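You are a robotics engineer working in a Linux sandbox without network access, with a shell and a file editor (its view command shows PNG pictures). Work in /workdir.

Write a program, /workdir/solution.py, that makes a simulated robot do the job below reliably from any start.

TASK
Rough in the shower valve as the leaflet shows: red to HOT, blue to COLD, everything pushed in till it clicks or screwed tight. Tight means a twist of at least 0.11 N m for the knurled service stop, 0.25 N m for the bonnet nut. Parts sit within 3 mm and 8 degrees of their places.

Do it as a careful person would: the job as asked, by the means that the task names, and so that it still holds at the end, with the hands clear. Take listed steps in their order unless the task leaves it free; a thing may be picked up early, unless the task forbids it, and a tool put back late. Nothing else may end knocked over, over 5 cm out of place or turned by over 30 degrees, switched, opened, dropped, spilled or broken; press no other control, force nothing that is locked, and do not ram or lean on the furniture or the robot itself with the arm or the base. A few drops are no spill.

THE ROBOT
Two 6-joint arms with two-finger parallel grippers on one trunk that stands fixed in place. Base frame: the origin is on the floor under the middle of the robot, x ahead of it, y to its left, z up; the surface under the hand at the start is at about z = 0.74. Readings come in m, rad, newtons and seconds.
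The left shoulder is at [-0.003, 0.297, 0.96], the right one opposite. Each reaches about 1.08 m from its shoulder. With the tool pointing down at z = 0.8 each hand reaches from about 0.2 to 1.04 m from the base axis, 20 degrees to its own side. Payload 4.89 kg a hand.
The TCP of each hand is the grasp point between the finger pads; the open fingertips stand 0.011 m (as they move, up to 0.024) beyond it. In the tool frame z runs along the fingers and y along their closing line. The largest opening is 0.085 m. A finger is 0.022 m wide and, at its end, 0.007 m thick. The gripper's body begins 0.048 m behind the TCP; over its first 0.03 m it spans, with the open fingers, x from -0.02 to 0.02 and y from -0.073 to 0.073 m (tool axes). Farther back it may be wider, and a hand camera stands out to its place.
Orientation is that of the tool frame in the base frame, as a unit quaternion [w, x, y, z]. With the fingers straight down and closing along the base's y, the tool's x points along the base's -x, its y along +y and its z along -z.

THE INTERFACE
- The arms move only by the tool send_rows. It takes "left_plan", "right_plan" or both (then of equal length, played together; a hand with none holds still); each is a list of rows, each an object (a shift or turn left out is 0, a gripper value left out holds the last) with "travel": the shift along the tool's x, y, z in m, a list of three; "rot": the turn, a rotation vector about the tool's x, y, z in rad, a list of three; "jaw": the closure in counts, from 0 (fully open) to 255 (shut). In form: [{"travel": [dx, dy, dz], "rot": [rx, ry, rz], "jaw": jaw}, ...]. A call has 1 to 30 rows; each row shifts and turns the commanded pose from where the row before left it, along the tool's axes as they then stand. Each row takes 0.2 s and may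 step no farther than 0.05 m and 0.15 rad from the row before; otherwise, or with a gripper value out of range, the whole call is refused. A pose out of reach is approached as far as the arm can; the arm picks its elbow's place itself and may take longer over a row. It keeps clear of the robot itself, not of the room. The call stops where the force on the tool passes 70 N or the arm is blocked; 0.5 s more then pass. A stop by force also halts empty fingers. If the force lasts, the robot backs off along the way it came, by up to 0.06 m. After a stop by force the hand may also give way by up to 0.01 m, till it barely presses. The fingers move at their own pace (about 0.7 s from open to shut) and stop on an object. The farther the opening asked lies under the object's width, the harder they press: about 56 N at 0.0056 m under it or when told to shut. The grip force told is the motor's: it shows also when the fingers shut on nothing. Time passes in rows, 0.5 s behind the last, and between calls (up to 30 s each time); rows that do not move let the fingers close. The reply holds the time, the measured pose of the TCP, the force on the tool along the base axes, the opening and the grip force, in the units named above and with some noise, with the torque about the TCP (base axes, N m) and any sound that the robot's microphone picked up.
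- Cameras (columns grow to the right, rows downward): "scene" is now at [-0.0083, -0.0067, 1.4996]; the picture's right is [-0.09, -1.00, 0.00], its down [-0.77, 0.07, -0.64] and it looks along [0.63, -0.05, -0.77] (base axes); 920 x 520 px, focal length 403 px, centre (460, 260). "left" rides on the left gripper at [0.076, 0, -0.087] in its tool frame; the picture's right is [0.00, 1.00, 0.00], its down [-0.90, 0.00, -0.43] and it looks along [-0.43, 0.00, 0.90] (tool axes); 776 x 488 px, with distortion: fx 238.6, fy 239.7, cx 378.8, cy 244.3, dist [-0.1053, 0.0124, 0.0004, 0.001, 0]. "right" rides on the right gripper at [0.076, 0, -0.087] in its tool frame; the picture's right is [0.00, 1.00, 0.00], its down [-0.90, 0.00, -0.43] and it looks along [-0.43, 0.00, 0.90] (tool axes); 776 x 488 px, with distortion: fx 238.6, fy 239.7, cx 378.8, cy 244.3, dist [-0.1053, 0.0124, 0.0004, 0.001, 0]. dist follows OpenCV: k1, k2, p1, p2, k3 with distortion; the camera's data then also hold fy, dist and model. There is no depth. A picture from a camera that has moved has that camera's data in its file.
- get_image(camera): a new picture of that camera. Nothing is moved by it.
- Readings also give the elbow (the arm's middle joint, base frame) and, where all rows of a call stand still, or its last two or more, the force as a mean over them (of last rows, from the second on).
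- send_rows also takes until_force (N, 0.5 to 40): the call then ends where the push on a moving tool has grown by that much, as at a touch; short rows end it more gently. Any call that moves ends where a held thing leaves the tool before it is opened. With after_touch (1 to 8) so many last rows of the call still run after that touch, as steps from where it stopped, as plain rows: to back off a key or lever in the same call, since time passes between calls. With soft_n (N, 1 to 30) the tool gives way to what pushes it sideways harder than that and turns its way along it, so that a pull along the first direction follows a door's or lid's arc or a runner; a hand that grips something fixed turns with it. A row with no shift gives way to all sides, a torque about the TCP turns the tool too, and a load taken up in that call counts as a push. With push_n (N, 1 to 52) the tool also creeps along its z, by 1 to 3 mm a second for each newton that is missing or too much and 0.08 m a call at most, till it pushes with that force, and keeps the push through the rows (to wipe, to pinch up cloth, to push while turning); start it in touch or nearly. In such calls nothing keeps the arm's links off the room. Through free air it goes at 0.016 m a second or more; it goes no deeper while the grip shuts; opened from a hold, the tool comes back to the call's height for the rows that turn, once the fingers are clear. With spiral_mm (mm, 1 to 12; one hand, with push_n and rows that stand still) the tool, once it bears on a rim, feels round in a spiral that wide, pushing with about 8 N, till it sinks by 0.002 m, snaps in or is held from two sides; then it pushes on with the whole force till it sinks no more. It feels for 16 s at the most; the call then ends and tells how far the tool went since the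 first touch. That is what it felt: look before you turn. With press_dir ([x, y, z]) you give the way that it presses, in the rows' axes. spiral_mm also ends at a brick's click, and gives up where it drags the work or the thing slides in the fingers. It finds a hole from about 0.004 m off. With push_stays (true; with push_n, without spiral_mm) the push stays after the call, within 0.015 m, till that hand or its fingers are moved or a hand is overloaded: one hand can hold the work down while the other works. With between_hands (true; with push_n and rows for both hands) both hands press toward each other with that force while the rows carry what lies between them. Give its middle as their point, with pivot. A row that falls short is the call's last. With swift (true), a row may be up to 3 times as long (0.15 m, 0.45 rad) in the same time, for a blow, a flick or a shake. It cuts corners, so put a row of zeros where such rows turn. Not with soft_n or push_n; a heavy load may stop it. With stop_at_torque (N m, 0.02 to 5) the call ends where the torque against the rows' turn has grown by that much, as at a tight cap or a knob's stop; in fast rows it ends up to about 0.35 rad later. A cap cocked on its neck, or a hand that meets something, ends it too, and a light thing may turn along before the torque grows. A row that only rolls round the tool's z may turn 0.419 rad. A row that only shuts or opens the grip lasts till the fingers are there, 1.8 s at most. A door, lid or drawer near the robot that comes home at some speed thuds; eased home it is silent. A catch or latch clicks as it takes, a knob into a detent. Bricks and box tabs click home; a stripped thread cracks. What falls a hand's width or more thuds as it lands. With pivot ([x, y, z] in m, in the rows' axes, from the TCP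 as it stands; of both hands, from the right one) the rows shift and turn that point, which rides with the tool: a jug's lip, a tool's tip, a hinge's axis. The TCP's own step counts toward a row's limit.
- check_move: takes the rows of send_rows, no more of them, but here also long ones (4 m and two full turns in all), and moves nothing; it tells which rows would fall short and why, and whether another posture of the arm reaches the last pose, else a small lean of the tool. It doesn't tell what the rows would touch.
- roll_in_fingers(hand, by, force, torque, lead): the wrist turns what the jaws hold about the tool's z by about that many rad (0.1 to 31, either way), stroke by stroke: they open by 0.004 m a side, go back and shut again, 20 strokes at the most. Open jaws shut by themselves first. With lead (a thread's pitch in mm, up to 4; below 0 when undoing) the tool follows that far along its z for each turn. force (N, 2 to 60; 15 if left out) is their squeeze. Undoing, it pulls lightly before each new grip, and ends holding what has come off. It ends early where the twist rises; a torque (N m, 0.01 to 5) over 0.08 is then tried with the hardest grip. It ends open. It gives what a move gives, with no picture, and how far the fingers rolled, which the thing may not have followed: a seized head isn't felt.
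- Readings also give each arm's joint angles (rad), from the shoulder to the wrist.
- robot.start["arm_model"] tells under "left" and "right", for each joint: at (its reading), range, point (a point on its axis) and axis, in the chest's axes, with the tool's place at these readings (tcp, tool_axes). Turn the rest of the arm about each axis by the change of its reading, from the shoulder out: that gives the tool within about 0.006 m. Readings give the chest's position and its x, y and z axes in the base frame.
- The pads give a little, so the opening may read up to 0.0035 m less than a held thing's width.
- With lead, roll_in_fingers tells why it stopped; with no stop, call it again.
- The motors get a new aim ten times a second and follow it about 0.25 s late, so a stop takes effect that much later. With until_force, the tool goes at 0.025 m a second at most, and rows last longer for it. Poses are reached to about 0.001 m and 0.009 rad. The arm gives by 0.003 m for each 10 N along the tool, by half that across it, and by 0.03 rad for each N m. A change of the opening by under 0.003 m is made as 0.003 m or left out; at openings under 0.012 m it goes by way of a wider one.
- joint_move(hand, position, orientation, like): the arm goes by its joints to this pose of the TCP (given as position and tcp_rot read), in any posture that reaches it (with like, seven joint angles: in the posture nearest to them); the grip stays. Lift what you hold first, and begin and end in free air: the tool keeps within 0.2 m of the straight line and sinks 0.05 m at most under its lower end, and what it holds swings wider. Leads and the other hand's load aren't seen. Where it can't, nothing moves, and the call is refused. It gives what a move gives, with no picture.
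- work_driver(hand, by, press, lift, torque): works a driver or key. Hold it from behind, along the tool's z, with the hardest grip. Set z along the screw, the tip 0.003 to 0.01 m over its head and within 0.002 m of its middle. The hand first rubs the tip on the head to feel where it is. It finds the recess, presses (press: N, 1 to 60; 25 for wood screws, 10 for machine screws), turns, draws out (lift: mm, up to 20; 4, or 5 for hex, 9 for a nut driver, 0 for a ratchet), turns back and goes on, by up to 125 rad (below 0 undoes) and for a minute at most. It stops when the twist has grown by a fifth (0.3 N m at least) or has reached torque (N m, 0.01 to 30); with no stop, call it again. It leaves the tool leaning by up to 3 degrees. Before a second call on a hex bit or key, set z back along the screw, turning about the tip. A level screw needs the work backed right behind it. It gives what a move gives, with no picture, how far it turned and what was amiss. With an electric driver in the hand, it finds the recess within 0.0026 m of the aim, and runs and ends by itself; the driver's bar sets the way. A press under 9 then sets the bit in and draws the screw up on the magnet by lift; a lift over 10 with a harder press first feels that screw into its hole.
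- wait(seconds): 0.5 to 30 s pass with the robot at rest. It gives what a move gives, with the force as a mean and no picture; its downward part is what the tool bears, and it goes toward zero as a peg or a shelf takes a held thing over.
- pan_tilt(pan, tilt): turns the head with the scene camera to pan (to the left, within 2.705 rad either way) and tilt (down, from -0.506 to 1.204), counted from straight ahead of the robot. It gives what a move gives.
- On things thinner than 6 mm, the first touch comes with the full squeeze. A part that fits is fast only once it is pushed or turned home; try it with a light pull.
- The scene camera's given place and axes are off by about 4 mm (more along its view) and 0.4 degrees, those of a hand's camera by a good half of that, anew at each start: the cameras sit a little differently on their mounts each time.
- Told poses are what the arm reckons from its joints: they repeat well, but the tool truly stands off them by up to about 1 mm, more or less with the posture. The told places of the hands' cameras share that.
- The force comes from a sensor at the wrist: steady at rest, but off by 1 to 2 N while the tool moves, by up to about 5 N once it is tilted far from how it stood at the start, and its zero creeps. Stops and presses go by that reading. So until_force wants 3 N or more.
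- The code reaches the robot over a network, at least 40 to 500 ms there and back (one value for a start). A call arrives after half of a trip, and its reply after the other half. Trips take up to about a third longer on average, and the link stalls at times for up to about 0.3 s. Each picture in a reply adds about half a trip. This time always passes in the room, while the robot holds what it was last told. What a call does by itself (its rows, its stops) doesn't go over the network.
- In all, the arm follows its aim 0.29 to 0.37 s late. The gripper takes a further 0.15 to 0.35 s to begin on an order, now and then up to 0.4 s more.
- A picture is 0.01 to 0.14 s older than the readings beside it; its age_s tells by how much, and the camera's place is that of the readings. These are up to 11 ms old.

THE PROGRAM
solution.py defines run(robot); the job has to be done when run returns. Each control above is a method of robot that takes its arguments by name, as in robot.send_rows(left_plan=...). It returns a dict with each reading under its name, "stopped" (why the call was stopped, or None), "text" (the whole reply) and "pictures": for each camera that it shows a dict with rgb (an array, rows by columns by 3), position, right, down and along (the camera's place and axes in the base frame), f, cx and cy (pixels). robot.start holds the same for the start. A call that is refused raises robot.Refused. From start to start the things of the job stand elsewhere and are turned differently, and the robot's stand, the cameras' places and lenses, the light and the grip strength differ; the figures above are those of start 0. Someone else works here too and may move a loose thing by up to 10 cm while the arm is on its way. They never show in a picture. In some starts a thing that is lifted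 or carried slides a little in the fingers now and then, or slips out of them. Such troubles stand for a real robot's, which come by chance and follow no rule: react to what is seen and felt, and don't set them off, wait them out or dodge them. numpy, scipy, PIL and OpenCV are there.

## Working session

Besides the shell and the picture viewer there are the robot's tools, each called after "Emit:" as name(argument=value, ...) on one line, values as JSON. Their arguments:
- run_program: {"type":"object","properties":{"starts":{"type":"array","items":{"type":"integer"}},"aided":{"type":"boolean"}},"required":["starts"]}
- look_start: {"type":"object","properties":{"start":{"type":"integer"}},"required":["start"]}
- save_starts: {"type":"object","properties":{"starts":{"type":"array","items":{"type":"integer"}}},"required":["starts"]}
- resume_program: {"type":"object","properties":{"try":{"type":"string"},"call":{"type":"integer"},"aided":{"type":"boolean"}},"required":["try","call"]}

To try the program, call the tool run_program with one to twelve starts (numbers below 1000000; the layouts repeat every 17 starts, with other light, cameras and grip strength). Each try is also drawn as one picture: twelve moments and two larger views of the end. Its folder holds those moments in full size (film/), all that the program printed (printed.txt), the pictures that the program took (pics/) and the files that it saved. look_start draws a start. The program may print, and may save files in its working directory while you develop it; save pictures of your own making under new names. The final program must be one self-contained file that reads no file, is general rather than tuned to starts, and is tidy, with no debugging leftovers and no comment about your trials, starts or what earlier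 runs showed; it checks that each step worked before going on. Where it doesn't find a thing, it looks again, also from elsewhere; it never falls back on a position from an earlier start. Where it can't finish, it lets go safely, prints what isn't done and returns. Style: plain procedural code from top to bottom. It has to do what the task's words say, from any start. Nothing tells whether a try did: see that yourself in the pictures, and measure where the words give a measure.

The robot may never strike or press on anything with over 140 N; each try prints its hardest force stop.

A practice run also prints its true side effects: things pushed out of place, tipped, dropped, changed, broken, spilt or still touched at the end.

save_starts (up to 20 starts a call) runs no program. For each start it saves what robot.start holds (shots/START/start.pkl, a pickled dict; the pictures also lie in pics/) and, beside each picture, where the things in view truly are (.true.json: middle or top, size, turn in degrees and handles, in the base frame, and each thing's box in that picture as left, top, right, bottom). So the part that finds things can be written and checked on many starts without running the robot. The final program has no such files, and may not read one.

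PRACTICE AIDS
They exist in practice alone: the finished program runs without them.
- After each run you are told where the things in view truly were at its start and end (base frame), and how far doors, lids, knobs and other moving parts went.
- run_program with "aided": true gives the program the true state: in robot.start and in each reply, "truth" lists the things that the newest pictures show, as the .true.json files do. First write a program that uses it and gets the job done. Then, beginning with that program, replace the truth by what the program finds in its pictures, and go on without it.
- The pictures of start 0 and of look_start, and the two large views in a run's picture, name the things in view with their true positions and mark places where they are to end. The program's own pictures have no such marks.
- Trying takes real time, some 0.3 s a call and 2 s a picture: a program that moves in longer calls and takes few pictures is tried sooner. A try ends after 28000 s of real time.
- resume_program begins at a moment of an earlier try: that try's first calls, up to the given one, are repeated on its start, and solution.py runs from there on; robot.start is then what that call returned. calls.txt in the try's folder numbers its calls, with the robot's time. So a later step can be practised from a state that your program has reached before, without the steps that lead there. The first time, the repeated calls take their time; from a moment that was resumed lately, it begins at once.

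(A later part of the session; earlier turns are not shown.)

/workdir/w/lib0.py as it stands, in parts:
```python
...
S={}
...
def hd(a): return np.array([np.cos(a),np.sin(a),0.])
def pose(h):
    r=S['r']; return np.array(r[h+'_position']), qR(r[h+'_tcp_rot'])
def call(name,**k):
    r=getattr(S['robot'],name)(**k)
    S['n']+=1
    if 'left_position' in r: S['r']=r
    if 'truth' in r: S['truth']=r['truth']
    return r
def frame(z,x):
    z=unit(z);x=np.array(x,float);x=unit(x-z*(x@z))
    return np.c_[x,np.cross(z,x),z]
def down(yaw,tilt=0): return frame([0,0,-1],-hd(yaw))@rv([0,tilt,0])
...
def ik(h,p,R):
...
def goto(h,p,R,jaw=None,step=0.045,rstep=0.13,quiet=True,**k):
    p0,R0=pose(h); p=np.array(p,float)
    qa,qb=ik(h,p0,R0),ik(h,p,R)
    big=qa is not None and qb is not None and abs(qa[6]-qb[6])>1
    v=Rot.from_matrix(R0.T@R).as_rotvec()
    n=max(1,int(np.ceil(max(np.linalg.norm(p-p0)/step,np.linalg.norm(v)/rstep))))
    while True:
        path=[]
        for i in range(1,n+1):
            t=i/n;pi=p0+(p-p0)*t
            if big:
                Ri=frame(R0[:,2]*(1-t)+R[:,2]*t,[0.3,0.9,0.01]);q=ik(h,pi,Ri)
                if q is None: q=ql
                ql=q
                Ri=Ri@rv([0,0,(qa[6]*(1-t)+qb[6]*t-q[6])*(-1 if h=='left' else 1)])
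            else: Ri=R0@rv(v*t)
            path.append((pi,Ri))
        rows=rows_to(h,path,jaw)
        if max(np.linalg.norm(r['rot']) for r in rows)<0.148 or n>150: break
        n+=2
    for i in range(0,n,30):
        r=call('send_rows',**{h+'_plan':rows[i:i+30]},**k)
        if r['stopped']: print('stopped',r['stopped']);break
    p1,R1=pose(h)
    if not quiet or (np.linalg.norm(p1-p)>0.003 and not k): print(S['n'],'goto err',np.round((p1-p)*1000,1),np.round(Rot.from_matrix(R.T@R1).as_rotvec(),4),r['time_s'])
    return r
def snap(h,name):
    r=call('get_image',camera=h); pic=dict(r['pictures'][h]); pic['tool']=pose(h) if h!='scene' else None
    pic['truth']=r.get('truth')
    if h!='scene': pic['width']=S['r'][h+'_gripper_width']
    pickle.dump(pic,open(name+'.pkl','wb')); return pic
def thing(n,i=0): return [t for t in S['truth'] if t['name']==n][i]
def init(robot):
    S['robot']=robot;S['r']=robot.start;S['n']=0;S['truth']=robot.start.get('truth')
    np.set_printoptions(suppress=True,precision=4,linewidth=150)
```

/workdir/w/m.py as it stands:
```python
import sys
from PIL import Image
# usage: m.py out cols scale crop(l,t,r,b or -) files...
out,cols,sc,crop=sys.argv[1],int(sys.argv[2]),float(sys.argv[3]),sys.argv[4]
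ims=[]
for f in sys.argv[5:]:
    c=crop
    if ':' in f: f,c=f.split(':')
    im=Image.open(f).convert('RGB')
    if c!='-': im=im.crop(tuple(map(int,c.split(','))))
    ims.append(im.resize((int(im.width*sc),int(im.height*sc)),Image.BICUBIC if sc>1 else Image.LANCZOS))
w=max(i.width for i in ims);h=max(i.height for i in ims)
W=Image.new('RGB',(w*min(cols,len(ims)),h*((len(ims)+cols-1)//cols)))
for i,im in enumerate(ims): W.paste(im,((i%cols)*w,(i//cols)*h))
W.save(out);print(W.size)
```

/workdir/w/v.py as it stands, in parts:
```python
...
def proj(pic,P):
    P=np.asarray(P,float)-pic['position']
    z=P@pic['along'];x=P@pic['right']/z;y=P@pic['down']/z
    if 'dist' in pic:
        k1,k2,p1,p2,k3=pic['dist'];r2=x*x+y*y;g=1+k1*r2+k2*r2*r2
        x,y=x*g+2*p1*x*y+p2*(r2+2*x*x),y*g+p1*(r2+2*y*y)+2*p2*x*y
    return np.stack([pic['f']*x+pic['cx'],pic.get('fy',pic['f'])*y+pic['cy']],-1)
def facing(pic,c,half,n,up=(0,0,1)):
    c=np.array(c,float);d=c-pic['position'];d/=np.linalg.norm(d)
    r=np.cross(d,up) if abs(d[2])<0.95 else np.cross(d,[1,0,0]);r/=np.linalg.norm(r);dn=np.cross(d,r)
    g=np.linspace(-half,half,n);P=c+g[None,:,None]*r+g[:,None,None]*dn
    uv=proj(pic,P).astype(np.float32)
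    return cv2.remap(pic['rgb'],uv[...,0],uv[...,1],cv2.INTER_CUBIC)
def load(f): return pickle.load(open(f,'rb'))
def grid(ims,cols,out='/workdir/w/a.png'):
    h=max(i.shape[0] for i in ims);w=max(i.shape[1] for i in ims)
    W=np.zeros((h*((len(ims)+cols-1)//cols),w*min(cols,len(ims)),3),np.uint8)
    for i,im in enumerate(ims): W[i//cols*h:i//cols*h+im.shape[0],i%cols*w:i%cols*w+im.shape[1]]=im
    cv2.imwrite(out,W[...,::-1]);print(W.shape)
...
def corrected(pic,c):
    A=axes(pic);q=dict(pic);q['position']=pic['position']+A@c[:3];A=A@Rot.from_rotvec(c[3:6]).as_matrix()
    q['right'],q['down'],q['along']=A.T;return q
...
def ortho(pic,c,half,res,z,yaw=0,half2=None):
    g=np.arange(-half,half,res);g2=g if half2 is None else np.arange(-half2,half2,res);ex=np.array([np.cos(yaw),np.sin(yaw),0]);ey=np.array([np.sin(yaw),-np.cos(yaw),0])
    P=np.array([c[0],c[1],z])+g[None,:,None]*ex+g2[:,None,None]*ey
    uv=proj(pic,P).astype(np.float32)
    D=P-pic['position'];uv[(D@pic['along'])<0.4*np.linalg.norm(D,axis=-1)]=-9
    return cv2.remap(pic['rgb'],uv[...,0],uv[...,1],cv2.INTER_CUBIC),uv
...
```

```bash
cd /workdir/w; cat > fit.py <<'E'
import numpy as np, cv2
from scipy.spatial.transform import Rotation as Rot
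from scipy.optimize import least_squares
from v import proj, norm_xy, axes, corrected, load, grid, facing, ortho, onplane
UP=np.array([0,0,1.])
def unit(v): v=np.asarray(v,float); return v/np.linalg.norm(v,axis=-1,keepdims=True)
def rv(v): return Rot.from_rotvec(np.array(v,float)).as_matrix()
COL=dict(bench=(135,122,98),board=(190,135,95),brass=(165,128,48),cream=(205,185,135),red=(175,45,40),blue=(65,105,185),white=(210,208,200),
 copper=(160,85,45),orange=(230,110,45),green=(60,140,85),steel=(130,130,132),black=(58,58,60),bore=(60,42,14),dark=(20,20,18))
def turned(profile,o=(0,0,0),a=(0,0,1)):
    """profile: s,r,colour (colour of the face that leads up to this point)"""
    F=[]
    for (s0,r0,_),(s1,r1,c) in zip(profile,profile[1:]):
        F.append([*np.array(o)/1000,*a,s0/1000,r0/1000,(s1-s0 or 0.01)/1000,(r1-r0)/1000,*COL[c]])
    return np.array(F)
def cast(F,eye,d):
    w=eye-F[:,:3];a=F[:,3:6];s0,r0,ds,dr=F[:,6:10].T
    se=(w*a).sum(1);da=d@a.T
    m=r0*ds+(se-s0)*dr
    A=ds**2*(1-da**2)-(dr*da)**2;B=ds**2*(d@w.T-se*da)-m*dr*da;C=ds**2*((w*w).sum(1)-se**2)-m*m
    with np.errstate(all='ignore'):
        q=np.sqrt(B*B-A*C);t=np.stack([(-B-q)/A,(-B+q)/A]);f=(se+t*da-s0)/ds
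        t=np.where((f>=0)&(f<=1)&(t>0),t,9).min(0)
    return np.where(t.min(1)<9,t.argmin(1),-1),t.min(1)
def outline(F,eye,ground,step):
    P=[];T=[];seen=set()
    for f in F:
        o,a=f[:3],f[3:6];s0,r0,ds,dr=f[6:10]
        w=eye-o;se=w@a;rho=np.linalg.norm(w-se*a)+1e-9;e1=(w-se*a)/rho;e2=np.cross(a,e1)
        r=r0+dr
        if r>1e-4:
            th=np.linspace(0,2*np.pi,int(2*np.pi*r/step)+4,endpoint=False)[:,None]
            P.append(o+(s0+ds)*a+r*(np.cos(th)*e1+np.sin(th)*e2));T.append(np.cos(th)*e2-np.sin(th)*e1)
        c=(r0+(se-s0)*dr/ds)/rho
        if abs(ds)>step and abs(c)<1:
            n=int(abs(ds)/step);k=(np.arange(n)[:,None]+0.5)/n
            for sg in (1,-1):
                e=c*e1+sg*np.sqrt(1-c*c)*e2
                P.append(o+(s0+k*ds)*a+(r0+k*dr)*e);T.append(np.tile(unit(ds*a+dr*e),(n,1)))
    P=np.vstack(P);T=np.vstack(T);d=P-eye;dist=np.linalg.norm(d,axis=1)
    N=unit(np.cross(T,d))
    (i,ti),(j,tj)=cast(F,eye,unit(d-1e-4*N)),cast(F,eye,unit(d+1e-4*N))
    keep=(i!=j)&(abs(np.minimum(ti,tj)-dist)<0.004)
    C=np.vstack([F[:,10:],COL[ground]])
    i,j=cast(F,eye,unit(d-7e-4*N)[keep])[0],cast(F,eye,unit(d+7e-4*N)[keep])[0]
    return P[keep],N[keep],C[i],C[j],abs(ti-tj)[keep]
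def tone(rgb):
    l=np.log(np.asarray(rgb,np.float32)+12)
    return np.stack([0.35*l.mean(-1),l[...,0]-l[...,1],0.8*(l[...,1]-l[...,2])],-1)
def find_edges(pic,P,N,c0,c1,reach):
    uv=proj(pic,P);n=proj(pic,P+1e-4*N)-uv
    tg=unit(proj(pic,P+1e-4*unit(np.cross(N,P-pic['position'])))-uv);n=unit(n-tg*(n*tg).sum(1,keepdims=True))
    k=np.arange(-reach-2,reach+2.01,0.5)
    prof=0
    for s in (-1,0,1):
        xy=((uv+s*tg)[:,None]+k[None,:,None]*n[:,None]).astype(np.float32)
        prof=prof+cv2.remap(pic['rgb'].astype(np.float32),xy[...,0],xy[...,1],cv2.INTER_LINEAR)/3
    t=tone(prof);d=t[:,6:]-t[:,:-6];kk=k[3:-3]
    want=tone(c1)-tone(c0);size=np.linalg.norm(want,axis=1)
    sc=np.where(size[:,None]>0.02,(d*want[:,None]).sum(2)/(size[:,None]+1e-9),abs(d[...,0]))
    b=(sc*(1-0.3*(kk/reach)**2))[:,1:-1].argmax(1)+1;r=np.arange(len(P))
    # sub-pixel: centroid of the colour change round the chosen step
    g=np.diff(prof,axis=1);idx=np.clip(b[:,None]+np.arange(-1,7),0,g.shape[1]-1)
    w=np.maximum((g[r[:,None],idx]*(prof[r,b+6]-prof[r,b])[:,None]).sum(2),0)**3+1e-9
    off=(w*(k[idx]+0.25)).sum(1)/w.sum(1)
    H,W=pic['rgb'].shape[:2]
    inside=(uv[:,0]>reach+3)&(uv[:,0]<W-reach-4)&(uv[:,1]>reach+3)&(uv[:,1]<275)
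    return uv+off[:,None]*n,n,sc[r,b],size,inside
def draw(pic,Ps,c,half,n):
    im=facing(pic,c,half,n).copy()
    c=np.array(c,float);d=unit(c-pic['position']);r=unit(np.cross(d,UP) if abs(d[2])<0.95 else np.cross(d,[1,0,0]));dn=np.cross(d,r)
    D=Ps-pic['position'];D=D/(D@d)[:,None]*np.linalg.norm(c-pic['position'])
    for x,y in zip(D@r,D@dn):
        x=int(round((x/half+1)/2*(n-1)));y=int(round((y/half+1)/2*(n-1)))
        if 0<=x<n and 0<=y<n: im[y,x]=(0,255,255)
    return im
def rect(u0,u1,v0,v1,z,cin,cout,step=2):
    P=[];N=[]
    for v,s in((v0,-1),(v1,1)):
        for u in np.linspace(u0+2,u1-2,int((u1-u0)/step)): P.append([u,v,z]);N.append([0,s,0])
    for u,s in((u0,-1),(u1,1)):
        for v in np.linspace(v0+2,v1-2,int((v1-v0)/step)): P.append([u,v,z]);N.append([s,0,0])
    n=len(P);return np.array(P)/1000,np.array(N,float),np.tile(COL[cin],(n,1)),np.tile(COL[cout],(n,1)),np.ones(n)
E
cat > geo.py <<'E'
from fit import *
import glob
c0=np.load('cal003.npy')[:6]
pics=[load(f) for f in sorted(glob.glob('../runs/003_start0/v?_*.pkl'))]
# fit single circles / rectangles freely
yaw=np.radians(45);R=rv([0,0,yaw]);O=np.array([0.6672,-0.0888,0.74])
def circ(c,a,r):
    a=np.array(a,float);e1=unit(np.cross(a,[0.3,0.5,0.8]));e2=np.cross(a,e1);th=np.linspace(0,2*np.pi,60,endpoint=False)[:,None]
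    N=np.cos(th)*e1+np.sin(th)*e2;return (np.array(c)+r*N)/1000,N
g=dict(zt=76.5,ro=21.5,ri=18.5,zs=66,us=60,rso=11,rsi=6,zp=47,up=105,vp=57,rp=11.5,rpi=6.5,zb=18,lu0=37,lu1=83,lv0=35,lv1=55,bu=105,bv=65,cw=3,rc=12)
def feats(g):
    L=[]
    L.append((*circ([0,0,g['zt']],UP,g['ro']),'brass','brass',UP));L.append((*circ([0,0,g['zt']],UP,g['ri']),'bore','brass',UP))
    for s in(1,-1):
        L.append((*circ([s*g['us'],0,g['zs']],UP,g['rso']),'brass','brass',UP));L.append((*circ([s*g['us'],0,g['zs']-1],UP,g['rsi']),'bore','brass',UP))
        for a,d in((np.array([s,0,0]),g['up']),(np.array([0,s,0]),g['vp'])):
            L.append((*circ(a*(d-1)+UP*g['zp'],a,g['rpi']),'bore','cream',a))
            L.append((*circ(a*d+UP*g['zp'],a,g['rp']),'cream','board',a))
        u0,u1=sorted([s*g['lu0'],s*g['lu1']])
        P,N=rect(0,46,0,20,0,'red','red')[:2];P=P*[(u1-u0)/46,(g['lv1']-g['lv0'])/20,1]+np.array([u0,g['lv0'],g['zb']])/1000
        L.append((P,N,'red' if s>0 else 'blue','board',UP))
    P,N=rect(-105,105,-65,65,0,'red','red',5)[:2];L.append((P*[g['bu']/105,g['bv']/65,1]+UP*g['zb']/1000,N,'board','bench',UP))
    return L
K=list(g);x=np.r_[c0*1000,0,0,0,[g[k] for k in K]];x0=x.copy()
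def world(x):
    R=rv([0,0,yaw+x[8]/1000]);o=O+[x[6]/1000,x[7]/1000,0]
    return [(P@R.T+o,N@R.T,a,b,R@ax) for P,N,a,b,ax in feats(dict(zip(K,x[9:])))]
for reach in(4,3,2,2):
    obs=[]
    for i,p in enumerate(pics):
        q=corrected(p,x[:6]/1000)
        for j,(P,N,a,b,ax) in enumerate(world(x)):
            if unit(q['position']-P.mean(0))@ax<0.3: continue
            e,n,sc,size,ins=find_edges(q,P,N,np.tile(COL[a],(len(P),1)),np.tile(COL[b],(len(P),1)),reach);k=ins&(sc>0.06)
            obs.append((i,j,k,e[k],n[k]))
    def res(x):
        W=world(x);Q=[corrected(p,x[:6]/1000) for p in pics]
        return np.r_[np.concatenate([((proj(Q[i],W[j][0][k])-e)*n).sum(1) for i,j,k,e,n in obs]),(x-x0)*0.1]
    s=least_squares(res,x,loss='cauchy',f_scale=0.5,max_nfev=15);x=s.x
    print(x[:9],np.median(abs(s.fun)),{k:round(float(v),1) for k,v in zip(K,x[9:])})
np.save('cal003b.npy',x[:6]/1000)
P=np.vstack([w[0] for w in world(x)])
grid([draw(corrected(pics[i],x[:6]/1000),P,O+UP*0.04,0.08,760) for i in (0,2)],2)
E
python3 geo.py
```

```text
[-2.6404  0.4182  0.2102 -0.503   2.1029 -1.3798  0.3889 -0.2893 -1.5444] 0.4427281560669752 {'zt': 77.0, 'ro': 22.4, 'ri': 18.2, 'zs': 66.8, 'us': 59.8, 'rso': 12.4, 'rsi': 6.4, 'zp': 43.3, 'up': 102.3, 'vp': 56.7, 'rp': 12.3, 'rpi': 6.2, 'zb': 18.2, 'lu0': 37.5, 'lu1': 82.3, 'lv0': 35.9, 'lv1': 55.8, 'bu': 107.5, 'bv': 67.7, 'cw': 3.0, 'rc': 12.0}
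[-2.6194  0.6423 -0.57   -1.2366  1.9548 -1.4529  0.3925 -0.3266 -1.4269] 0.36553879584055216 {'zt': 77.0, 'ro': 22.6, 'ri': 18.3, 'zs': 66.8, 'us': 60.1, 'rso': 12.5, 'rsi': 6.4, 'zp': 42.4, 'up': 102.1, 'vp': 56.3, 'rp': 12.5, 'rpi': 6.5, 'zb': 18.1, 'lu0': 37.6, 'lu1': 82.6, 'lv0': 36.1, 'lv1': 56.1, 'bu': 108.7, 'bv': 68.7, 'cw': 3.0, 'rc': 12.0}
[-2.6333  0.5799 -0.4798 -1.3593  2.1115 -1.5476  0.4117 -0.3312 -1.1658] 0.32687124358737685 {'zt': 77.0, 'ro': 22.6, 'ri': 18.3, 'zs': 66.9, 'us': 60.1, 'rso': 12.5, 'rsi': 6.4, 'zp': 42.3, 'up': 102.2, 'vp': 56.3, 'rp': 12.6, 'rpi': 6.4, 'zb': 18.1, 'lu0': 37.6, 'lu1': 82.6, 'lv0': 36.1, 'lv1': 56.1, 'bu': 108.6, 'bv': 68.7, 'cw': 3.0, 'rc': 12.0}
[-2.6314  0.5689 -0.4756 -1.4181  2.1222 -1.6263  0.4143 -0.333  -1.0648] 0.33387350282820577 {'zt': 77.0, 'ro': 22.6, 'ri': 18.3, 'zs': 66.8, 'us': 60.1, 'rso': 12.5, 'rsi': 6.4, 'zp': 42.2, 'up': 102.0, 'vp': 56.2, 'rp': 12.6, 'rpi': 6.4, 'zb': 18.1, 'lu0': 37.6, 'lu1': 82.6, 'lv0': 36.1, 'lv1': 56.0, 'bu': 108.6, 'bv': 68.7, 'cw': 3.0, 'rc': 12.0}
(760, 1520, 3)
```

View /workdir/w/a.png

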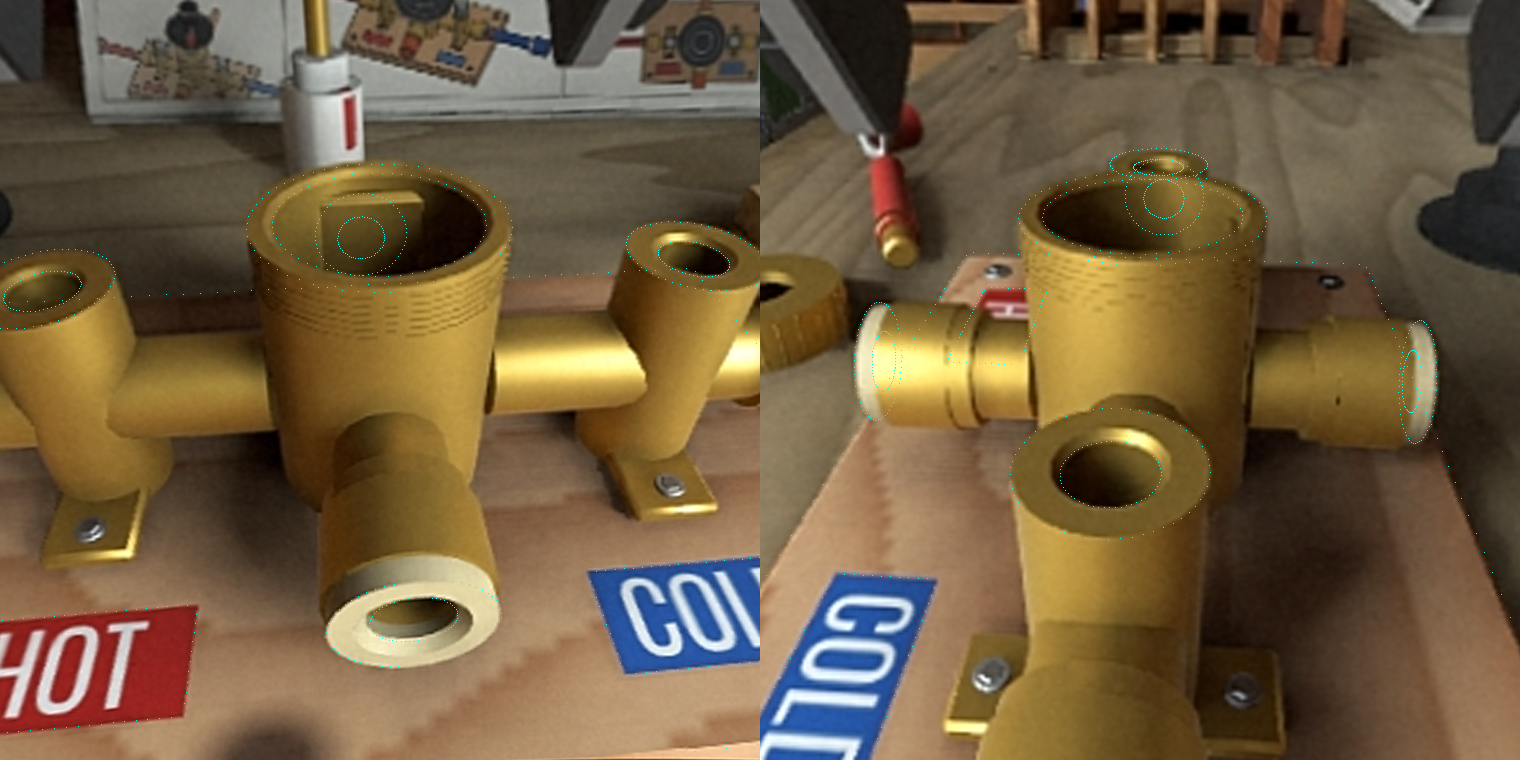

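```bash
cd /workdir/w; cat > geo2.py <<'E'
from fit import *
import glob
c0=np.load('cal003b.npy')[:6]
B,W_='brass','white'
PR={
'tailb-77':[(0,0,B),(0,4.5,B),(1.5,6,B),(14,6,B),(14,7.5,'blue'),(18,7.5,'blue'),(24,7.5,'copper'),(104.5,7.5,'blue'),(106,6.1,'blue'),(106,0,'blue')],
'riserc45':[(0,0,B),(0,4.5,B),(1.5,6,B),(14,6,B),(14,7.9,'copper'),(103,7.9,'copper'),(113,3,'copper'),(113,0,'copper')],
'plugb-111':[(0,0,B),(0,4.5,B),(1.5,6,B),(14,6,B),(14,11.5,'orange'),(38.5,11.5,'orange'),(40,10,'orange'),(40,0,'orange')],
'stopk-46':[(0,0,B),(0,4.5,B),(1.5,6,B),(13,6,B),(13,10.3,'steel'),(28,10.3,'steel'),(29,9.3,'steel'),(29,0,'steel')],
'capb-21':[(18,0,'dark'),(18,7.9,'dark'),(2,7.9,'dark'),(0,9.9,W_),(0,12,W_),(4.5,12,W_),(26.5,12,'blue'),(28,10.5,'blue'),(28,0,'blue')],
'nutb-56':[(13,12,B),(13,23,'dark'),(0,23,'dark'),(0,26.3,B),(17,26.3,B),(17,12,B),(13,12,B)],
'ringl-177':[(0,4.9,B),(0,11.3,'green'),(16,11.3,'green'),(16,6.4,'green'),(14.5,4.9,'green'),(0,4.9,'dark')],
'cartridgev-3':[(0,0,W_),(0,16.5,W_),(1.5,18,W_),(40,18,W_),(40,11.5,W_),(54,11.5,W_),(54,4.5,W_),(79,4.5,B),(80,3.5,B),(80,0,B)],
'guardp120':[(0,0,B),(0,44,'black'),(2,44,'black'),(2,30,'black'),(18,30,'black'),(18,18,'black'),(57,18,'black'),(57,0,'black')],
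}
PR['stopk16']=PR['stopk-46']
ims=[]
for n,pr in PR.items():
    pics=[corrected(load(f'../runs/003_start0/{n}_{s}.pkl'),c0) for s in('top','side')]
    t=[t for t in pics[0]['truth'] if t['name'].split()[-1]+t['name'][0]+str(int(t['yaw']))==n][0]
    R=rv([0,0,np.radians(t['yaw'])])@rv([np.radians(t['tilt']),0,0]);L=max(p[0] for p in pr)/1000
    o=np.array(t['centre'])-R[:,2]*L/2
    if t['tilt']==0:o[2]=0.74
    for reach in (6,4,3,2):
        Sk=np.array(sorted({p[0] for p in pr}),float);Rk=np.array(sorted({p[1] for p in pr}),float);obs=[]
        for q in pics:
            P,N,a,b,dz=outline(turned(pr),(q['position']-o)@R,'bench',0.001)
            e,nn,sc,size,ins=find_edges(q,P@R.T+o,N@R.T,a,b,reach);k=ins&(sc>0.04)&((size>0.02)|(dz>0.003))
            r=np.hypot(P[:,0],P[:,1])
            obs.append((q,P[k],(P*[1,1,0]/r[:,None])[k],abs(P[k,2:]*1000-Sk).argmin(1),abs(r[k,None]*1000-Rk).argmin(1),e[k],nn[k]))
        def res(x):
            R1=rv([0,0,x[3]/100])@R;o1=o+x[:3]/1000;ds=x[4:4+len(Sk)];dr=x[4+len(Sk):]
            return np.r_[np.concatenate([((proj(q,(P+E*dr[ir,None]/1000+UP*ds[i_s,None]/1000)@R1.T+o1)-e)*nn).sum(1) for q,P,E,i_s,ir,e,nn in obs]),x[:4]*0.05,x[4:]*0.7,ds[0]*30,x[2]*30*(t['tilt']==0)]
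        s=least_squares(res,np.zeros(4+len(Sk)+len(Rk)),loss='soft_l1',f_scale=0.4);x=s.x
        R=rv([0,0,x[3]/100])@R;o=o+x[:3]/1000
        ms=dict(zip(Sk,Sk+x[4:4+len(Sk)]));mr=dict(zip(Rk,Rk+x[4+len(Sk):]));pr=[(round(float(ms[a]),1),round(float(mr[b]),1),c) for a,b,c in pr]
    print(n,np.round((o+R[:,2]*L/2-t['centre'])*1000,1),round(np.median(abs(s.fun)),2),[p[:2] for p in pr])
    if n[:3] in('nut','car','gua','ris','cap','tai'):
        q=pics[n[:3] not in('ris','tai')];P=outline(turned(pr),(q['position']-o)@R,'bench',0.0005)[0]
        ims.append(draw(q,P@R.T+o,o+R[:,2]*L/2,max(t['size'])*0.6,420))
grid(ims,3)
E
python3 geo2.py
```

```text
tailb-77 [-1.  -1.2 -0.1] 0.24 [(0.0, 0.0), (0.0, 5.8), (0.7, 6.5), (15.6, 6.5), (15.6, 8.0), (19.3, 8.0), (26.9, 8.0), (105.2, 8.0), (105.5, 7.0), (105.5, 0.0)]
riserc45 [-0.8 -0.3 -0.3] 0.36 [(-0.0, -0.0), (-0.0, 4.9), (1.8, 6.5), (16.1, 6.5), (16.1, 7.8), (102.8, 7.8), (113.0, 1.5), (113.0, -0.0)]
plugb-111 [-0.6 -0.7 -0.4] 0.26 [(-0.0, 0.0), (-0.0, 4.7), (0.8, 6.4), (15.9, 6.4), (15.9, 12.0), (39.0, 12.0), (40.0, 11.2), (40.0, 0.0)]
stopk-46 [-2.8  0.2  0.1] 0.87 [(-0.6, -0.0), (-0.6, 8.3), (-1.0, 5.5), (10.0, 5.5), (10.0, 11.1), (24.9, 11.1), (25.1, 11.5), (25.1, -0.0)]
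capb-21 [-0.9 -1.   0.2] 0.21 [(17.9, -0.0), (17.9, 8.3), (1.8, 8.3), (-0.0, 9.8), (-0.0, 12.4), (5.1, 12.4), (26.1, 12.4), (28.2, 10.3), (28.2, -0.0)]
nutb-56 [-0.2 -0.3  0.4] 0.34 [(12.4, 12.7), (12.4, 12.7), (-0.0, 12.7), (-0.0, 27.1), (16.7, 27.1), (16.7, 12.7), (12.4, 12.7)]
ringl-177 [-0.7 -1.1 -0.1] 0.4 [(-0.0, 5.2), (-0.0, 12.1), (15.9, 12.1), (15.9, 6.5), (14.8, 5.2), (-0.0, 5.2)]
cartridgev-3 [-1.1  1.  -0. ] 0.27 [(0.0, -0.0), (0.0, 16.5), (2.0, 18.1), (39.5, 18.1), (39.5, 11.9), (53.3, 11.9), (53.3, 4.9), (78.4, 4.9), (79.5, 4.2), (79.5, -0.0)]
guardp120 [-0.7 -0.9  0.5] 0.23 [(-0.0, -0.0), (-0.0, 45.0), (2.1, 45.0), (2.1, 31.9), (19.3, 31.9), (19.3, 18.8), (55.8, 18.8), (55.8, -0.0)]
stopk16 [-2.2 -0.3  2. ] 0.58 [(-0.1, -0.0), (-0.1, 5.0), (-0.5, 7.8), (11.8, 7.8), (11.8, 8.1), (35.4, 8.1), (29.6, 9.9), (29.6, -0.0)]
(840, 1260, 3)
```

View /workdir/w/a.png

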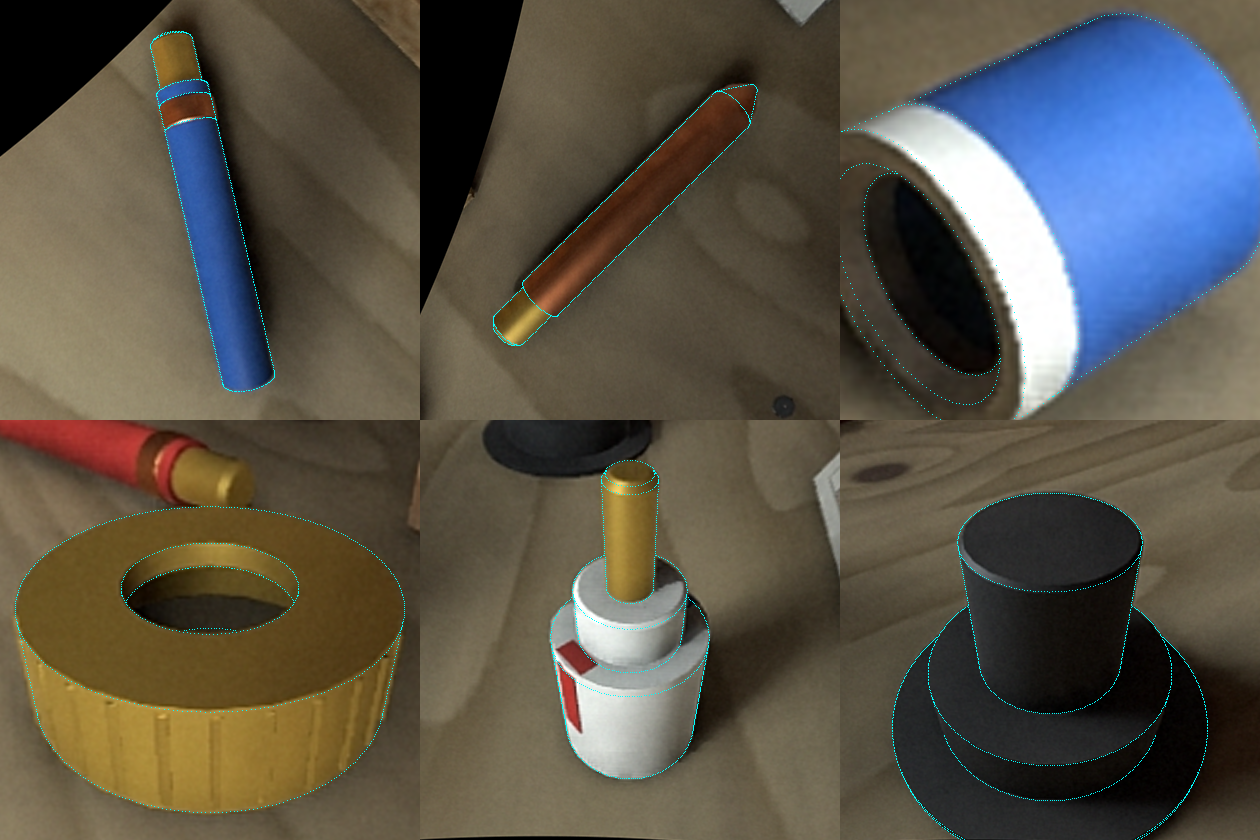

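```bash
cd /workdir
cd w; python3 -c "
from fit import *
c0=np.load('cal003b.npy');ims=[]
for n,c,yaw in(('stopk-46',(0.3783,-0.3238),44),('stopk16',(0.5013,-0.3148),106)):
    im=ortho(corrected(load(f'../runs/003_start0/{n}_top.pkl'),c0),c,0.02,0.0001,0.7505,np.radians(yaw))[0].copy();im[::50,::2]=255;im[::2,::50]=255;ims.append(im)
im=ortho(corrected(load(f'../runs/003_start0/cartridgev-3_top.pkl'),c0),(0.8089,-0.218),0.02,0.0001,0.781,np.radians(-3))[0].copy();im[::50,::2]=255;im[::2,::50]=255;ims.append(im)
grid(ims,3)"; cd ..
cat >> w/lib0.py <<'E'
CMD={}
def rep(tag,h='right',ref=None):
    r=S['r'];p=pose(h)[0]
    extra=[l for l in r['text'].split('\n') if not l.startswith(('left_','right_','chest','head','time','left joints','right joints'))]
    print(S['n'],tag,'t',r['time_s'],'p',np.round(VL(p)*1000,1),'F',np.round(np.array(r[h+'_contact_force'])@VR,1),'M',np.round(np.array(r[h+'_moment'])@VR,2),'w',r[h+'_gripper_width'],r[h+'_grasp_force'],extra)
VO=np.array([0.6676,-0.0891,0.74]);VR=rv([0,0,np.radians(44.95)])
def VL(p): return (p-VO)@VR
def VW(u,v,z): return VO+VR@np.array([u,v,z])/1000
_pose=pose
def go(h,p,R,sync=False,**k):
    global pose
    if h in CMD and not sync:
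        c=CMD[h];n0=S['n'];pose=lambda hh:(c if S['n']==n0 else _pose(hh))
    r=goto(h,p,R,**k);pose=_pose
    CMD[h]=(np.array(p,float),R)
    if r['stopped'] or 'push_n' in k: CMD.pop(h)
    return r
def jaw(h,j):
    return call('send_rows',**{h+'_plan':[{'jaw':int(j)}]})
def J(w): return int(round(np.clip(255*(1-w/0.085),0,255)))
OFF=np.array([-0.0007,-0.0008,0])
E
cat w/lib0.py > solution.py; cat >> solution.py <<'E'
def run(robot):
    init(robot)
    T=list(S['truth'])
    goto('left',[0.35,0.55,1.1],down(0))
    h='right'
    p=np.array([0.45,-0.27,0.85]);R=down(0.)
    go(h,p,R)
    for ax in range(3):
        out=[]
        for i in list(range(1,9))+list(range(7,-1,-1)):
            d=np.eye(3)[ax]*0.0003*i
            go(h,p+d,R);out.append(np.r_[(pose(h)[0]-p)*1000,Rot.from_matrix(R.T@pose(h)[1]).as_rotvec()*1000])
        print(np.round(np.array(out).T,1))
    for j in (0,60,120,180,220,255):
        go(h,[0.45,-0.27,0.775],R,jaw=j);call('wait',seconds=0.6);rep(f'j{j}')
        go(h,[0.45,-0.27,0.745],R,step=0.002,until_force=4);rep('touch')
        q=pose(h)[0]
        go(h,q+[0,0,0.01],R);rep('up10')
    go(h,p,R,jaw=J(0.04))
    t=[t for t in T if 'stop' in t['name']][0]
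    c=np.array(t['centre'])+OFF;c[2]=0.7505;a=hd(np.radians(t['yaw']+90))
    R=frame(a-UP,UP)
    corner=c-a*0.010-UP*0.0085
    p=corner+R[:,0]*0.011-R[:,2]*0.0235
    print(ik(h,p,R))
    go(h,p+UP*0.1,R);go(h,p+UP*0.02,R);snap(h,'pre');go(h,p,R,step=0.005);rep('at');print((pose(h)[0]-p)*1000)
    jaw(h,255);rep('shut');pg,Rg=pose(h)
    tip=Rg.T@(c+a*0.0145-pg);tip[1]=0
    go(h,p+UP*0.12,R);rep('lift');snap(h,'held')
    R2=frame(hd(0.6)-UP,-UP)
    q=VW(-60,0,66.5)-R2@tip;print(ik(h,q,R2))
    go(h,q+UP*0.06,R2);go(h,q+UP*0.006,R2);snap(h,'over');print((pose(h)[0]-q)*1000,VL(q)*1000)
    go(h,q-UP*0.016,R2,step=0.001,until_force=5);rep('in');snap(h,'in')
    jaw(h,J(0.035));rep('open');snap(h,'open')
    go(h,q+UP*0.06,R2)
    R=down(-0.785+1.57);q=VW(-60,0,0)
    go(h,q+UP*0.14,R);snap(h,'above')
E
```

```text
(400, 1200, 3)
```

View /workdir/w/a.png

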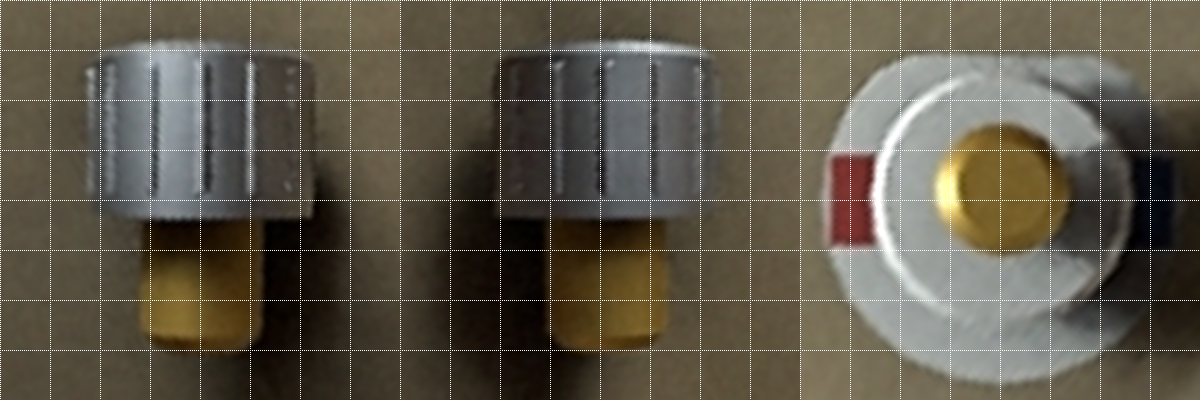

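Emit:
run_program(starts=[0], aided=true)

```text
start 0: the program ran to its end; ended at 117 s after 92 calls; force stops 0; side effects: none; picture: runs/004_start0/film.png
truly, at the start (base frame, m): valve cartridge middle [0.81, -0.219, 0.78], turned -3.0 degrees; red supply tail middle [0.709, 0.124, 0.748], turned 157.0 degrees; red test cap middle [0.756, 0.225, 0.752], turned 102.0 degrees; knurled service stop middle [0.379, -0.323, 0.751], turned -46.0 degrees; blue supply tail middle [0.538, -0.214, 0.748], turned -77.0 degrees; blue test cap middle [0.396, -0.219, 0.752], turned -21.0 degrees; knurled service stop middle [0.502, -0.314, 0.751], turned 16.0 degrees; copper riser middle [0.576, -0.4, 0.748], turned 45.0 degrees; blanking plug middle [0.413, -0.119, 0.752], turned -111.0 degrees; bonnet nut middle [0.631, 0.062, 0.748], turned -56.0 degrees; limit ring middle [0.487, -0.089, 0.748], turned -177.0 degrees; plaster guard middle [0.909, -0.064, 0.768], turned 120.0 degrees; drilled block middle [0.598, -0.3, 0.75], turned -135.0 degrees; leaflet middle [0.86, -0.393, 0.873], turned -139.0 degrees
truly, at the end (base frame, m): valve cartridge middle [0.81, -0.219, 0.78], turned -3.0 degrees; red supply tail middle [0.709, 0.124, 0.748], turned 157.0 degrees; red test cap middle [0.756, 0.225, 0.752], turned 102.0 degrees; knurled service stop middle [0.379, -0.323, 0.751], turned -46.0 degrees; blue supply tail middle [0.538, -0.214, 0.748], turned -77.0 degrees; blue test cap middle [0.396, -0.219, 0.752], turned -21.0 degrees; knurled service stop middle [0.502, -0.314, 0.751], turned 16.0 degrees; copper riser middle [0.576, -0.4, 0.748], turned 45.0 degrees; blanking plug middle [0.413, -0.119, 0.752], turned -111.0 degrees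; bonnet nut middle [0.631, 0.062, 0.748], turned -56.0 degrees; limit ring middle [0.487, -0.089, 0.748], turned -177.0 degrees; plaster guard middle [0.909, -0.064, 0.768], turned 120.0 degrees; drilled block middle [0.598, -0.3, 0.75], turned -135.0 degrees
j220 t 79.4 p [-281.9   26.    35. ] F [ 0.3  0.  -0.1] M [-0.    0.06 -0.01] w 0.0112 0.1 []
stopped stopped in row 8 (right hand): the force on the tool changed by as much as was asked; the commanded pose now lies on the row's line, as far along as the tool got
69 touch t 81.7 p [-281.5   25.8   23.7] F [ 0.4 -0.7  0.4] M [0.1  0.07 0.01] w 0.0112 0.0 ["stopped in row 8 (right hand): the force on the tool changed by as much as was asked; the commanded pose now lies on the row's line, as far along as the tool got"]
70 up10 t 82.6 p [-281.7   25.8   33.4] F [ 0.5  0.1 -0.3] M [-0.01  0.08 -0.01] w 0.0112 0.1 []
72 j255 t 85.3 p [-282.4   25.3   35. ] F [ 0.3 -0.1 -0.2] M [ 0.03  0.06 -0.02] w 0.0 41.3 []
stopped stopped in row 8 (right hand): the force on the tool changed by as much as was asked; the commanded pose now lies on the row's line, as far along as the tool got
73 touch t 87.7 p [-282.1   25.1   23.4] F [ 0.4 -0.1  1. ] M [0.01 0.05 0.  ] w 0.0 41.4 ["stopped in row 8 (right hand): the force on the tool changed by as much as was asked; the commanded pose now lies on the row's line, as far along as the tool got"]
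74 up10 t 88.6 p [-282.7   25.6   33.1] F [ 0.1  0.1 -0.4] M [-0.01  0.03 -0.01] w 0.0 41.0 []
None
76 goto err [19.1 15.  -4.1] [ 0.2016 -0.0801 -0.5055] 94.3
77 goto err [18.8 15.  75. ] [ 0.2016 -0.0801 -0.5055] 95.2
79 goto err [18.9 15.  95.1] [ 0.2016 -0.0801 -0.5055] 96.5
79 at t 96.5 p [-365.5   35.9  121.5] F [ 0.6  1.3 -1.2] M [-0.09 -0.09 -0.11] w 0.04 0.0 ["right hand out of reach, approached as far as the arm can: row 1 (row 1: the arm would meet the robot's body; short by 0.004 m and 0.0 rad)"]
[18.8515 14.9866 95.1048]
80 shut t 98.1 p [-365.5   35.9  121.5] F [ 0.6  1.2 -0.9] M [-0.09 -0.06 -0.1 ] w 0.0 45.2 []
81 goto err [ 2.3 36.5 91.5] [ 0.2002 -0.0833 -0.505 ] 99.4
81 lift t 99.4 p [-362.    62.8  237.9] F [-0.2  0.9 -1.7] M [-0.07 -0.2  -0.1 ] w 0.0 45.0 []
[-0.0082  0.5269  0.      2.5044  3.7186  1.1548 -0.4575]
83 goto err [-86.9  99.5  65. ] [-0.1906  0.043  -0.5103] 105.2
84 goto err [-79.5  89.9  66.5] [-0.1913  0.043  -0.507 ] 106.3
[-79.4853  89.939   72.454 ] [-165.5889   19.708    90.046 ]
86 in t 111.9 p [-159.3  134.1  141. ] F [ 0.5  1.3 -0.4] M [-0.13 -0.02 -0.14] w 0.0 44.9 []
88 open t 113.6 p [-159.3  134.1  141.1] F [ 0.4  1.  -0.4] M [-0.11 -0.04 -0.1 ] w 0.0347 0.0 []
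90 goto err [-86.4  98.7  65.4] [-0.1909  0.0453 -0.5044] 115.0
91 goto err [-125.1  131.4   54.7] [ 0.2106  0.0894 -0.4938] 117.2
```

```bash
cd /workdir; head -42 runs/004_start0/printed.txt | grep -v ^stopped | grep -v up10| cut -c1-130
python3 - <<'E'
s=open('w/lib0.py').read()
s=s.replace("if r['stopped'] or 'push_n' in k: CMD.pop(h)","if r['stopped'] or 'push_n' in k or 'out of reach' in r['text']: CMD.pop(h)")
s=s.replace("if r['stopped']: print('stopped',r['stopped']);break","if r['stopped']: break")
s=s.replace("def init(robot):","_print=print\ndef print(*a):\n    with open('log.txt','a') as f: _print(*a,file=f)\ndef init(robot):")
s=s.replace("    print(S['n'],tag,","    extra=[e.replace(\"the force on the tool changed by as much as was asked; the commanded pose now lies on the row's line, as far along as the tool got\",'touch') for e in extra]\n    print(S['n'],tag,")
open('w/lib0.py','w').write(s)
E
cat w/lib0.py > solution.py; cat >> solution.py <<'E'
def run(robot):
    init(robot)
    T=list(S['truth'])
    goto('left',[0.35,0.55,1.1],down(0))
    h='right'
    p=np.array([0.5,-0.3,0.9]);R=down(0.)
    go(h,p,R,jaw=J(0.04))
    t=[t for t in T if 'stop' in t['name']][1]
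    c=np.array(t['centre'])+OFF;c[2]=0.7505;a=hd(np.radians(t['yaw']+90))
    R=frame(a-UP,UP)
    corner=c-a*0.009-UP*0.0085
    p=corner+R[:,0]*0.011-R[:,2]*0.0235
    print(ik(h,p,R))
    go(h,p+UP*0.1,R);go(h,p+UP*0.02,R);snap(h,'pre');go(h,p,R,step=0.005);rep('at');print((pose(h)[0]-p)*1000)
    jaw(h,255);rep('shut');pg,Rg=pose(h)
    tip=Rg.T@(c+a*0.0145-pg);tip[1]=0
    go(h,p+UP*0.12,R);rep('lift');snap(h,'held')
    R2=frame(hd(0.6)-UP,-UP)
    q=VW(-60,0,66.5)-R2@tip;print(ik(h,q,R2))
    go(h,q+UP*0.06,R2);go(h,q+UP*0.006,R2);snap(h,'over');print((pose(h)[0]-q)*1000,VL(q)*1000)
    go(h,q-UP*0.016,R2,step=0.001,until_force=5);rep('in');snap(h,'in')
    jaw(h,J(0.035));rep('open');snap(h,'open')
    go(h,q+UP*0.06,R2)
    R=down(-0.785+1.57);q=VW(-60,0,0)
    go(h,q+UP*0.14,R);snap(h,'above');print(thing('knurled service stop',-1))
E
```

```text
[[ 0.6  0.6  0.6  1.5  1.6  1.6  1.6  2.7  2.7  1.8  1.8  1.8  1.   0.9  0.9  0.9]
 [-0.2 -0.2 -0.2 -0.2 -0.2 -0.2 -0.2 -0.2 -0.1 -0.1 -0.2 -0.2  0.  -0.1 -0.1 -0.1]
 [-0.2 -0.2 -0.2 -0.2 -0.2 -0.2 -0.2 -0.5 -0.4 -0.2 -0.3 -0.3 -0.2 -0.3 -0.3 -0.3]
 [ 0.   0.   0.   0.   0.   0.   0.   0.   0.   0.   0.   0.   0.   0.   0.   0. ]
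 [ 2.   2.   2.   2.   2.   2.   2.   2.   2.   2.   2.   2.   2.   2.   2.   2. ]
 [ 0.   0.   0.   0.   0.   0.   0.   0.   0.   0.   0.   0.   0.   0.   0.   0. ]]
[[ 0.9  0.9 -0.1 -0.1 -0.1 -0.1 -0.2 -0.2 -0.2 -0.2 -0.2 -0.1 -0.2 -0.3 -0.3 -0.3]
 [-0.1 -0.1  1.2  1.2  1.2  1.2  2.   2.   2.   2.   1.1  1.1  1.1  0.   0.  -0.1]
 [-0.3 -0.3 -0.3 -0.3 -0.3 -0.3 -0.3 -0.3 -0.3 -0.3 -0.1 -0.1 -0.1 -0.2 -0.2 -0.2]
 [ 0.   0.   0.   0.   0.   0.   0.   0.   0.   0.   0.   0.   0.   0.   0.   0. ]
 [ 2.   2.   2.   2.   2.   2.   2.   2.   2.   2.   2.   2.   2.   2.   2.   2. ]
 [ 0.   0.   0.   0.   0.   0.   0.   0.   0.   0.   0.   0.   0.   0.   0.   0. ]]
[[-0.3 -0.3 -0.1 -0.1 -0.1 -0.1 -0.2 -0.2 -0.2 -0.2 -0.3 -0.4 -0.4 -0.3 -0.2 -0.3]
 [-0.1 -0.1  0.1  0.1  0.1  0.1  0.1  0.2  0.2  0.2  0.1  0.1  0.1  0.1  0.1  0.1]
 [-0.2 -0.2  0.8  0.7  0.7  0.7  1.8  1.8  1.8  1.8  0.9  0.9  0.9 -0.2 -0.2 -0.2]
 [ 0.   0.   0.   0.   0.   0.   0.   0.   0.   0.   0.   0.   0.   0.   0.   0. ]
 [ 2.   2.   2.   2.   2.   2.   2.   2.   2.   2.   2.   2.   2.   2.   2.   2. ]
 [ 0.   0.   0.   0.   0.   0.   0.   0.   0.   0.   0.   0.   0.   0.   0.   0. ]]
52 j0 t 53.1 p [-281.9   25.3   34.7] F [-0.1  0.4  0.5] M [-0.06 -0.02  0.  ] w 0.0853 0.0 []
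53 touch t 56.8 p [-281.7   25.2   10.3] F [ 0.2 -0.2  1. ] M [ 0.04 -0.01  0.  ] w 0.0853 0.3 ["stopped in row 15 (right hand): t
56 j60 t 60.5 p [-282.3   25.9   34.7] F [0.2 0.1 0. ] M [-0.02  0.05  0.  ] w 0.0651 0.0 []
57 touch t 63.5 p [-282.2   26.1   17. ] F [ 0.6 -0.1  0.6] M [0.01 0.08 0.  ] w 0.0651 0.3 ["stopped in row 11 (right hand): the 
60 j120 t 67.2 p [-281.5   25.1   35.3] F [ 0.4 -0.4 -0.1] M [ 0.03  0.06 -0.02] w 0.0453 0.0 []
61 touch t 69.7 p [-281.6   25.4   21.3] F [0.4 0.1 0.7] M [-0.03  0.07  0.01] w 0.0453 0.0 ["stopped in row 10 (right hand): the 
64 j180 t 73.4 p [-281.4   25.4   34.6] F [ 0.5  0.5 -0.5] M [-0.07  0.08 -0.02] w 0.0251 0.0 []
65 touch t 75.7 p [-281.8   25.8   23.1] F [ 0.1 -0.1  0.5] M [-0.01  0.01  0.01] w 0.0251 0.1 ["stopped in row 8 (right hand): th
68 j220 t 79.4 p [-281.9   26.    35. ] F [ 0.3  0.  -0.1] M [-0.    0.06 -0.01] w 0.0112 0.1 []
69 touch t 81.7 p [-281.5   25.8   23.7] F [ 0.4 -0.7  0.4] M [0.1  0.07 0.01] w 0.0112 0.0 ["stopped in row 8 (right hand): the f
72 j255 t 85.3 p [-282.4   25.3   35. ] F [ 0.3 -0.1 -0.2] M [ 0.03  0.06 -0.02] w 0.0 41.3 []
73 touch t 87.7 p [-282.1   25.1   23.4] F [ 0.4 -0.1  1. ] M [0.01 0.05 0.  ] w 0.0 41.4 ["stopped in row 8 (right hand): the for
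```

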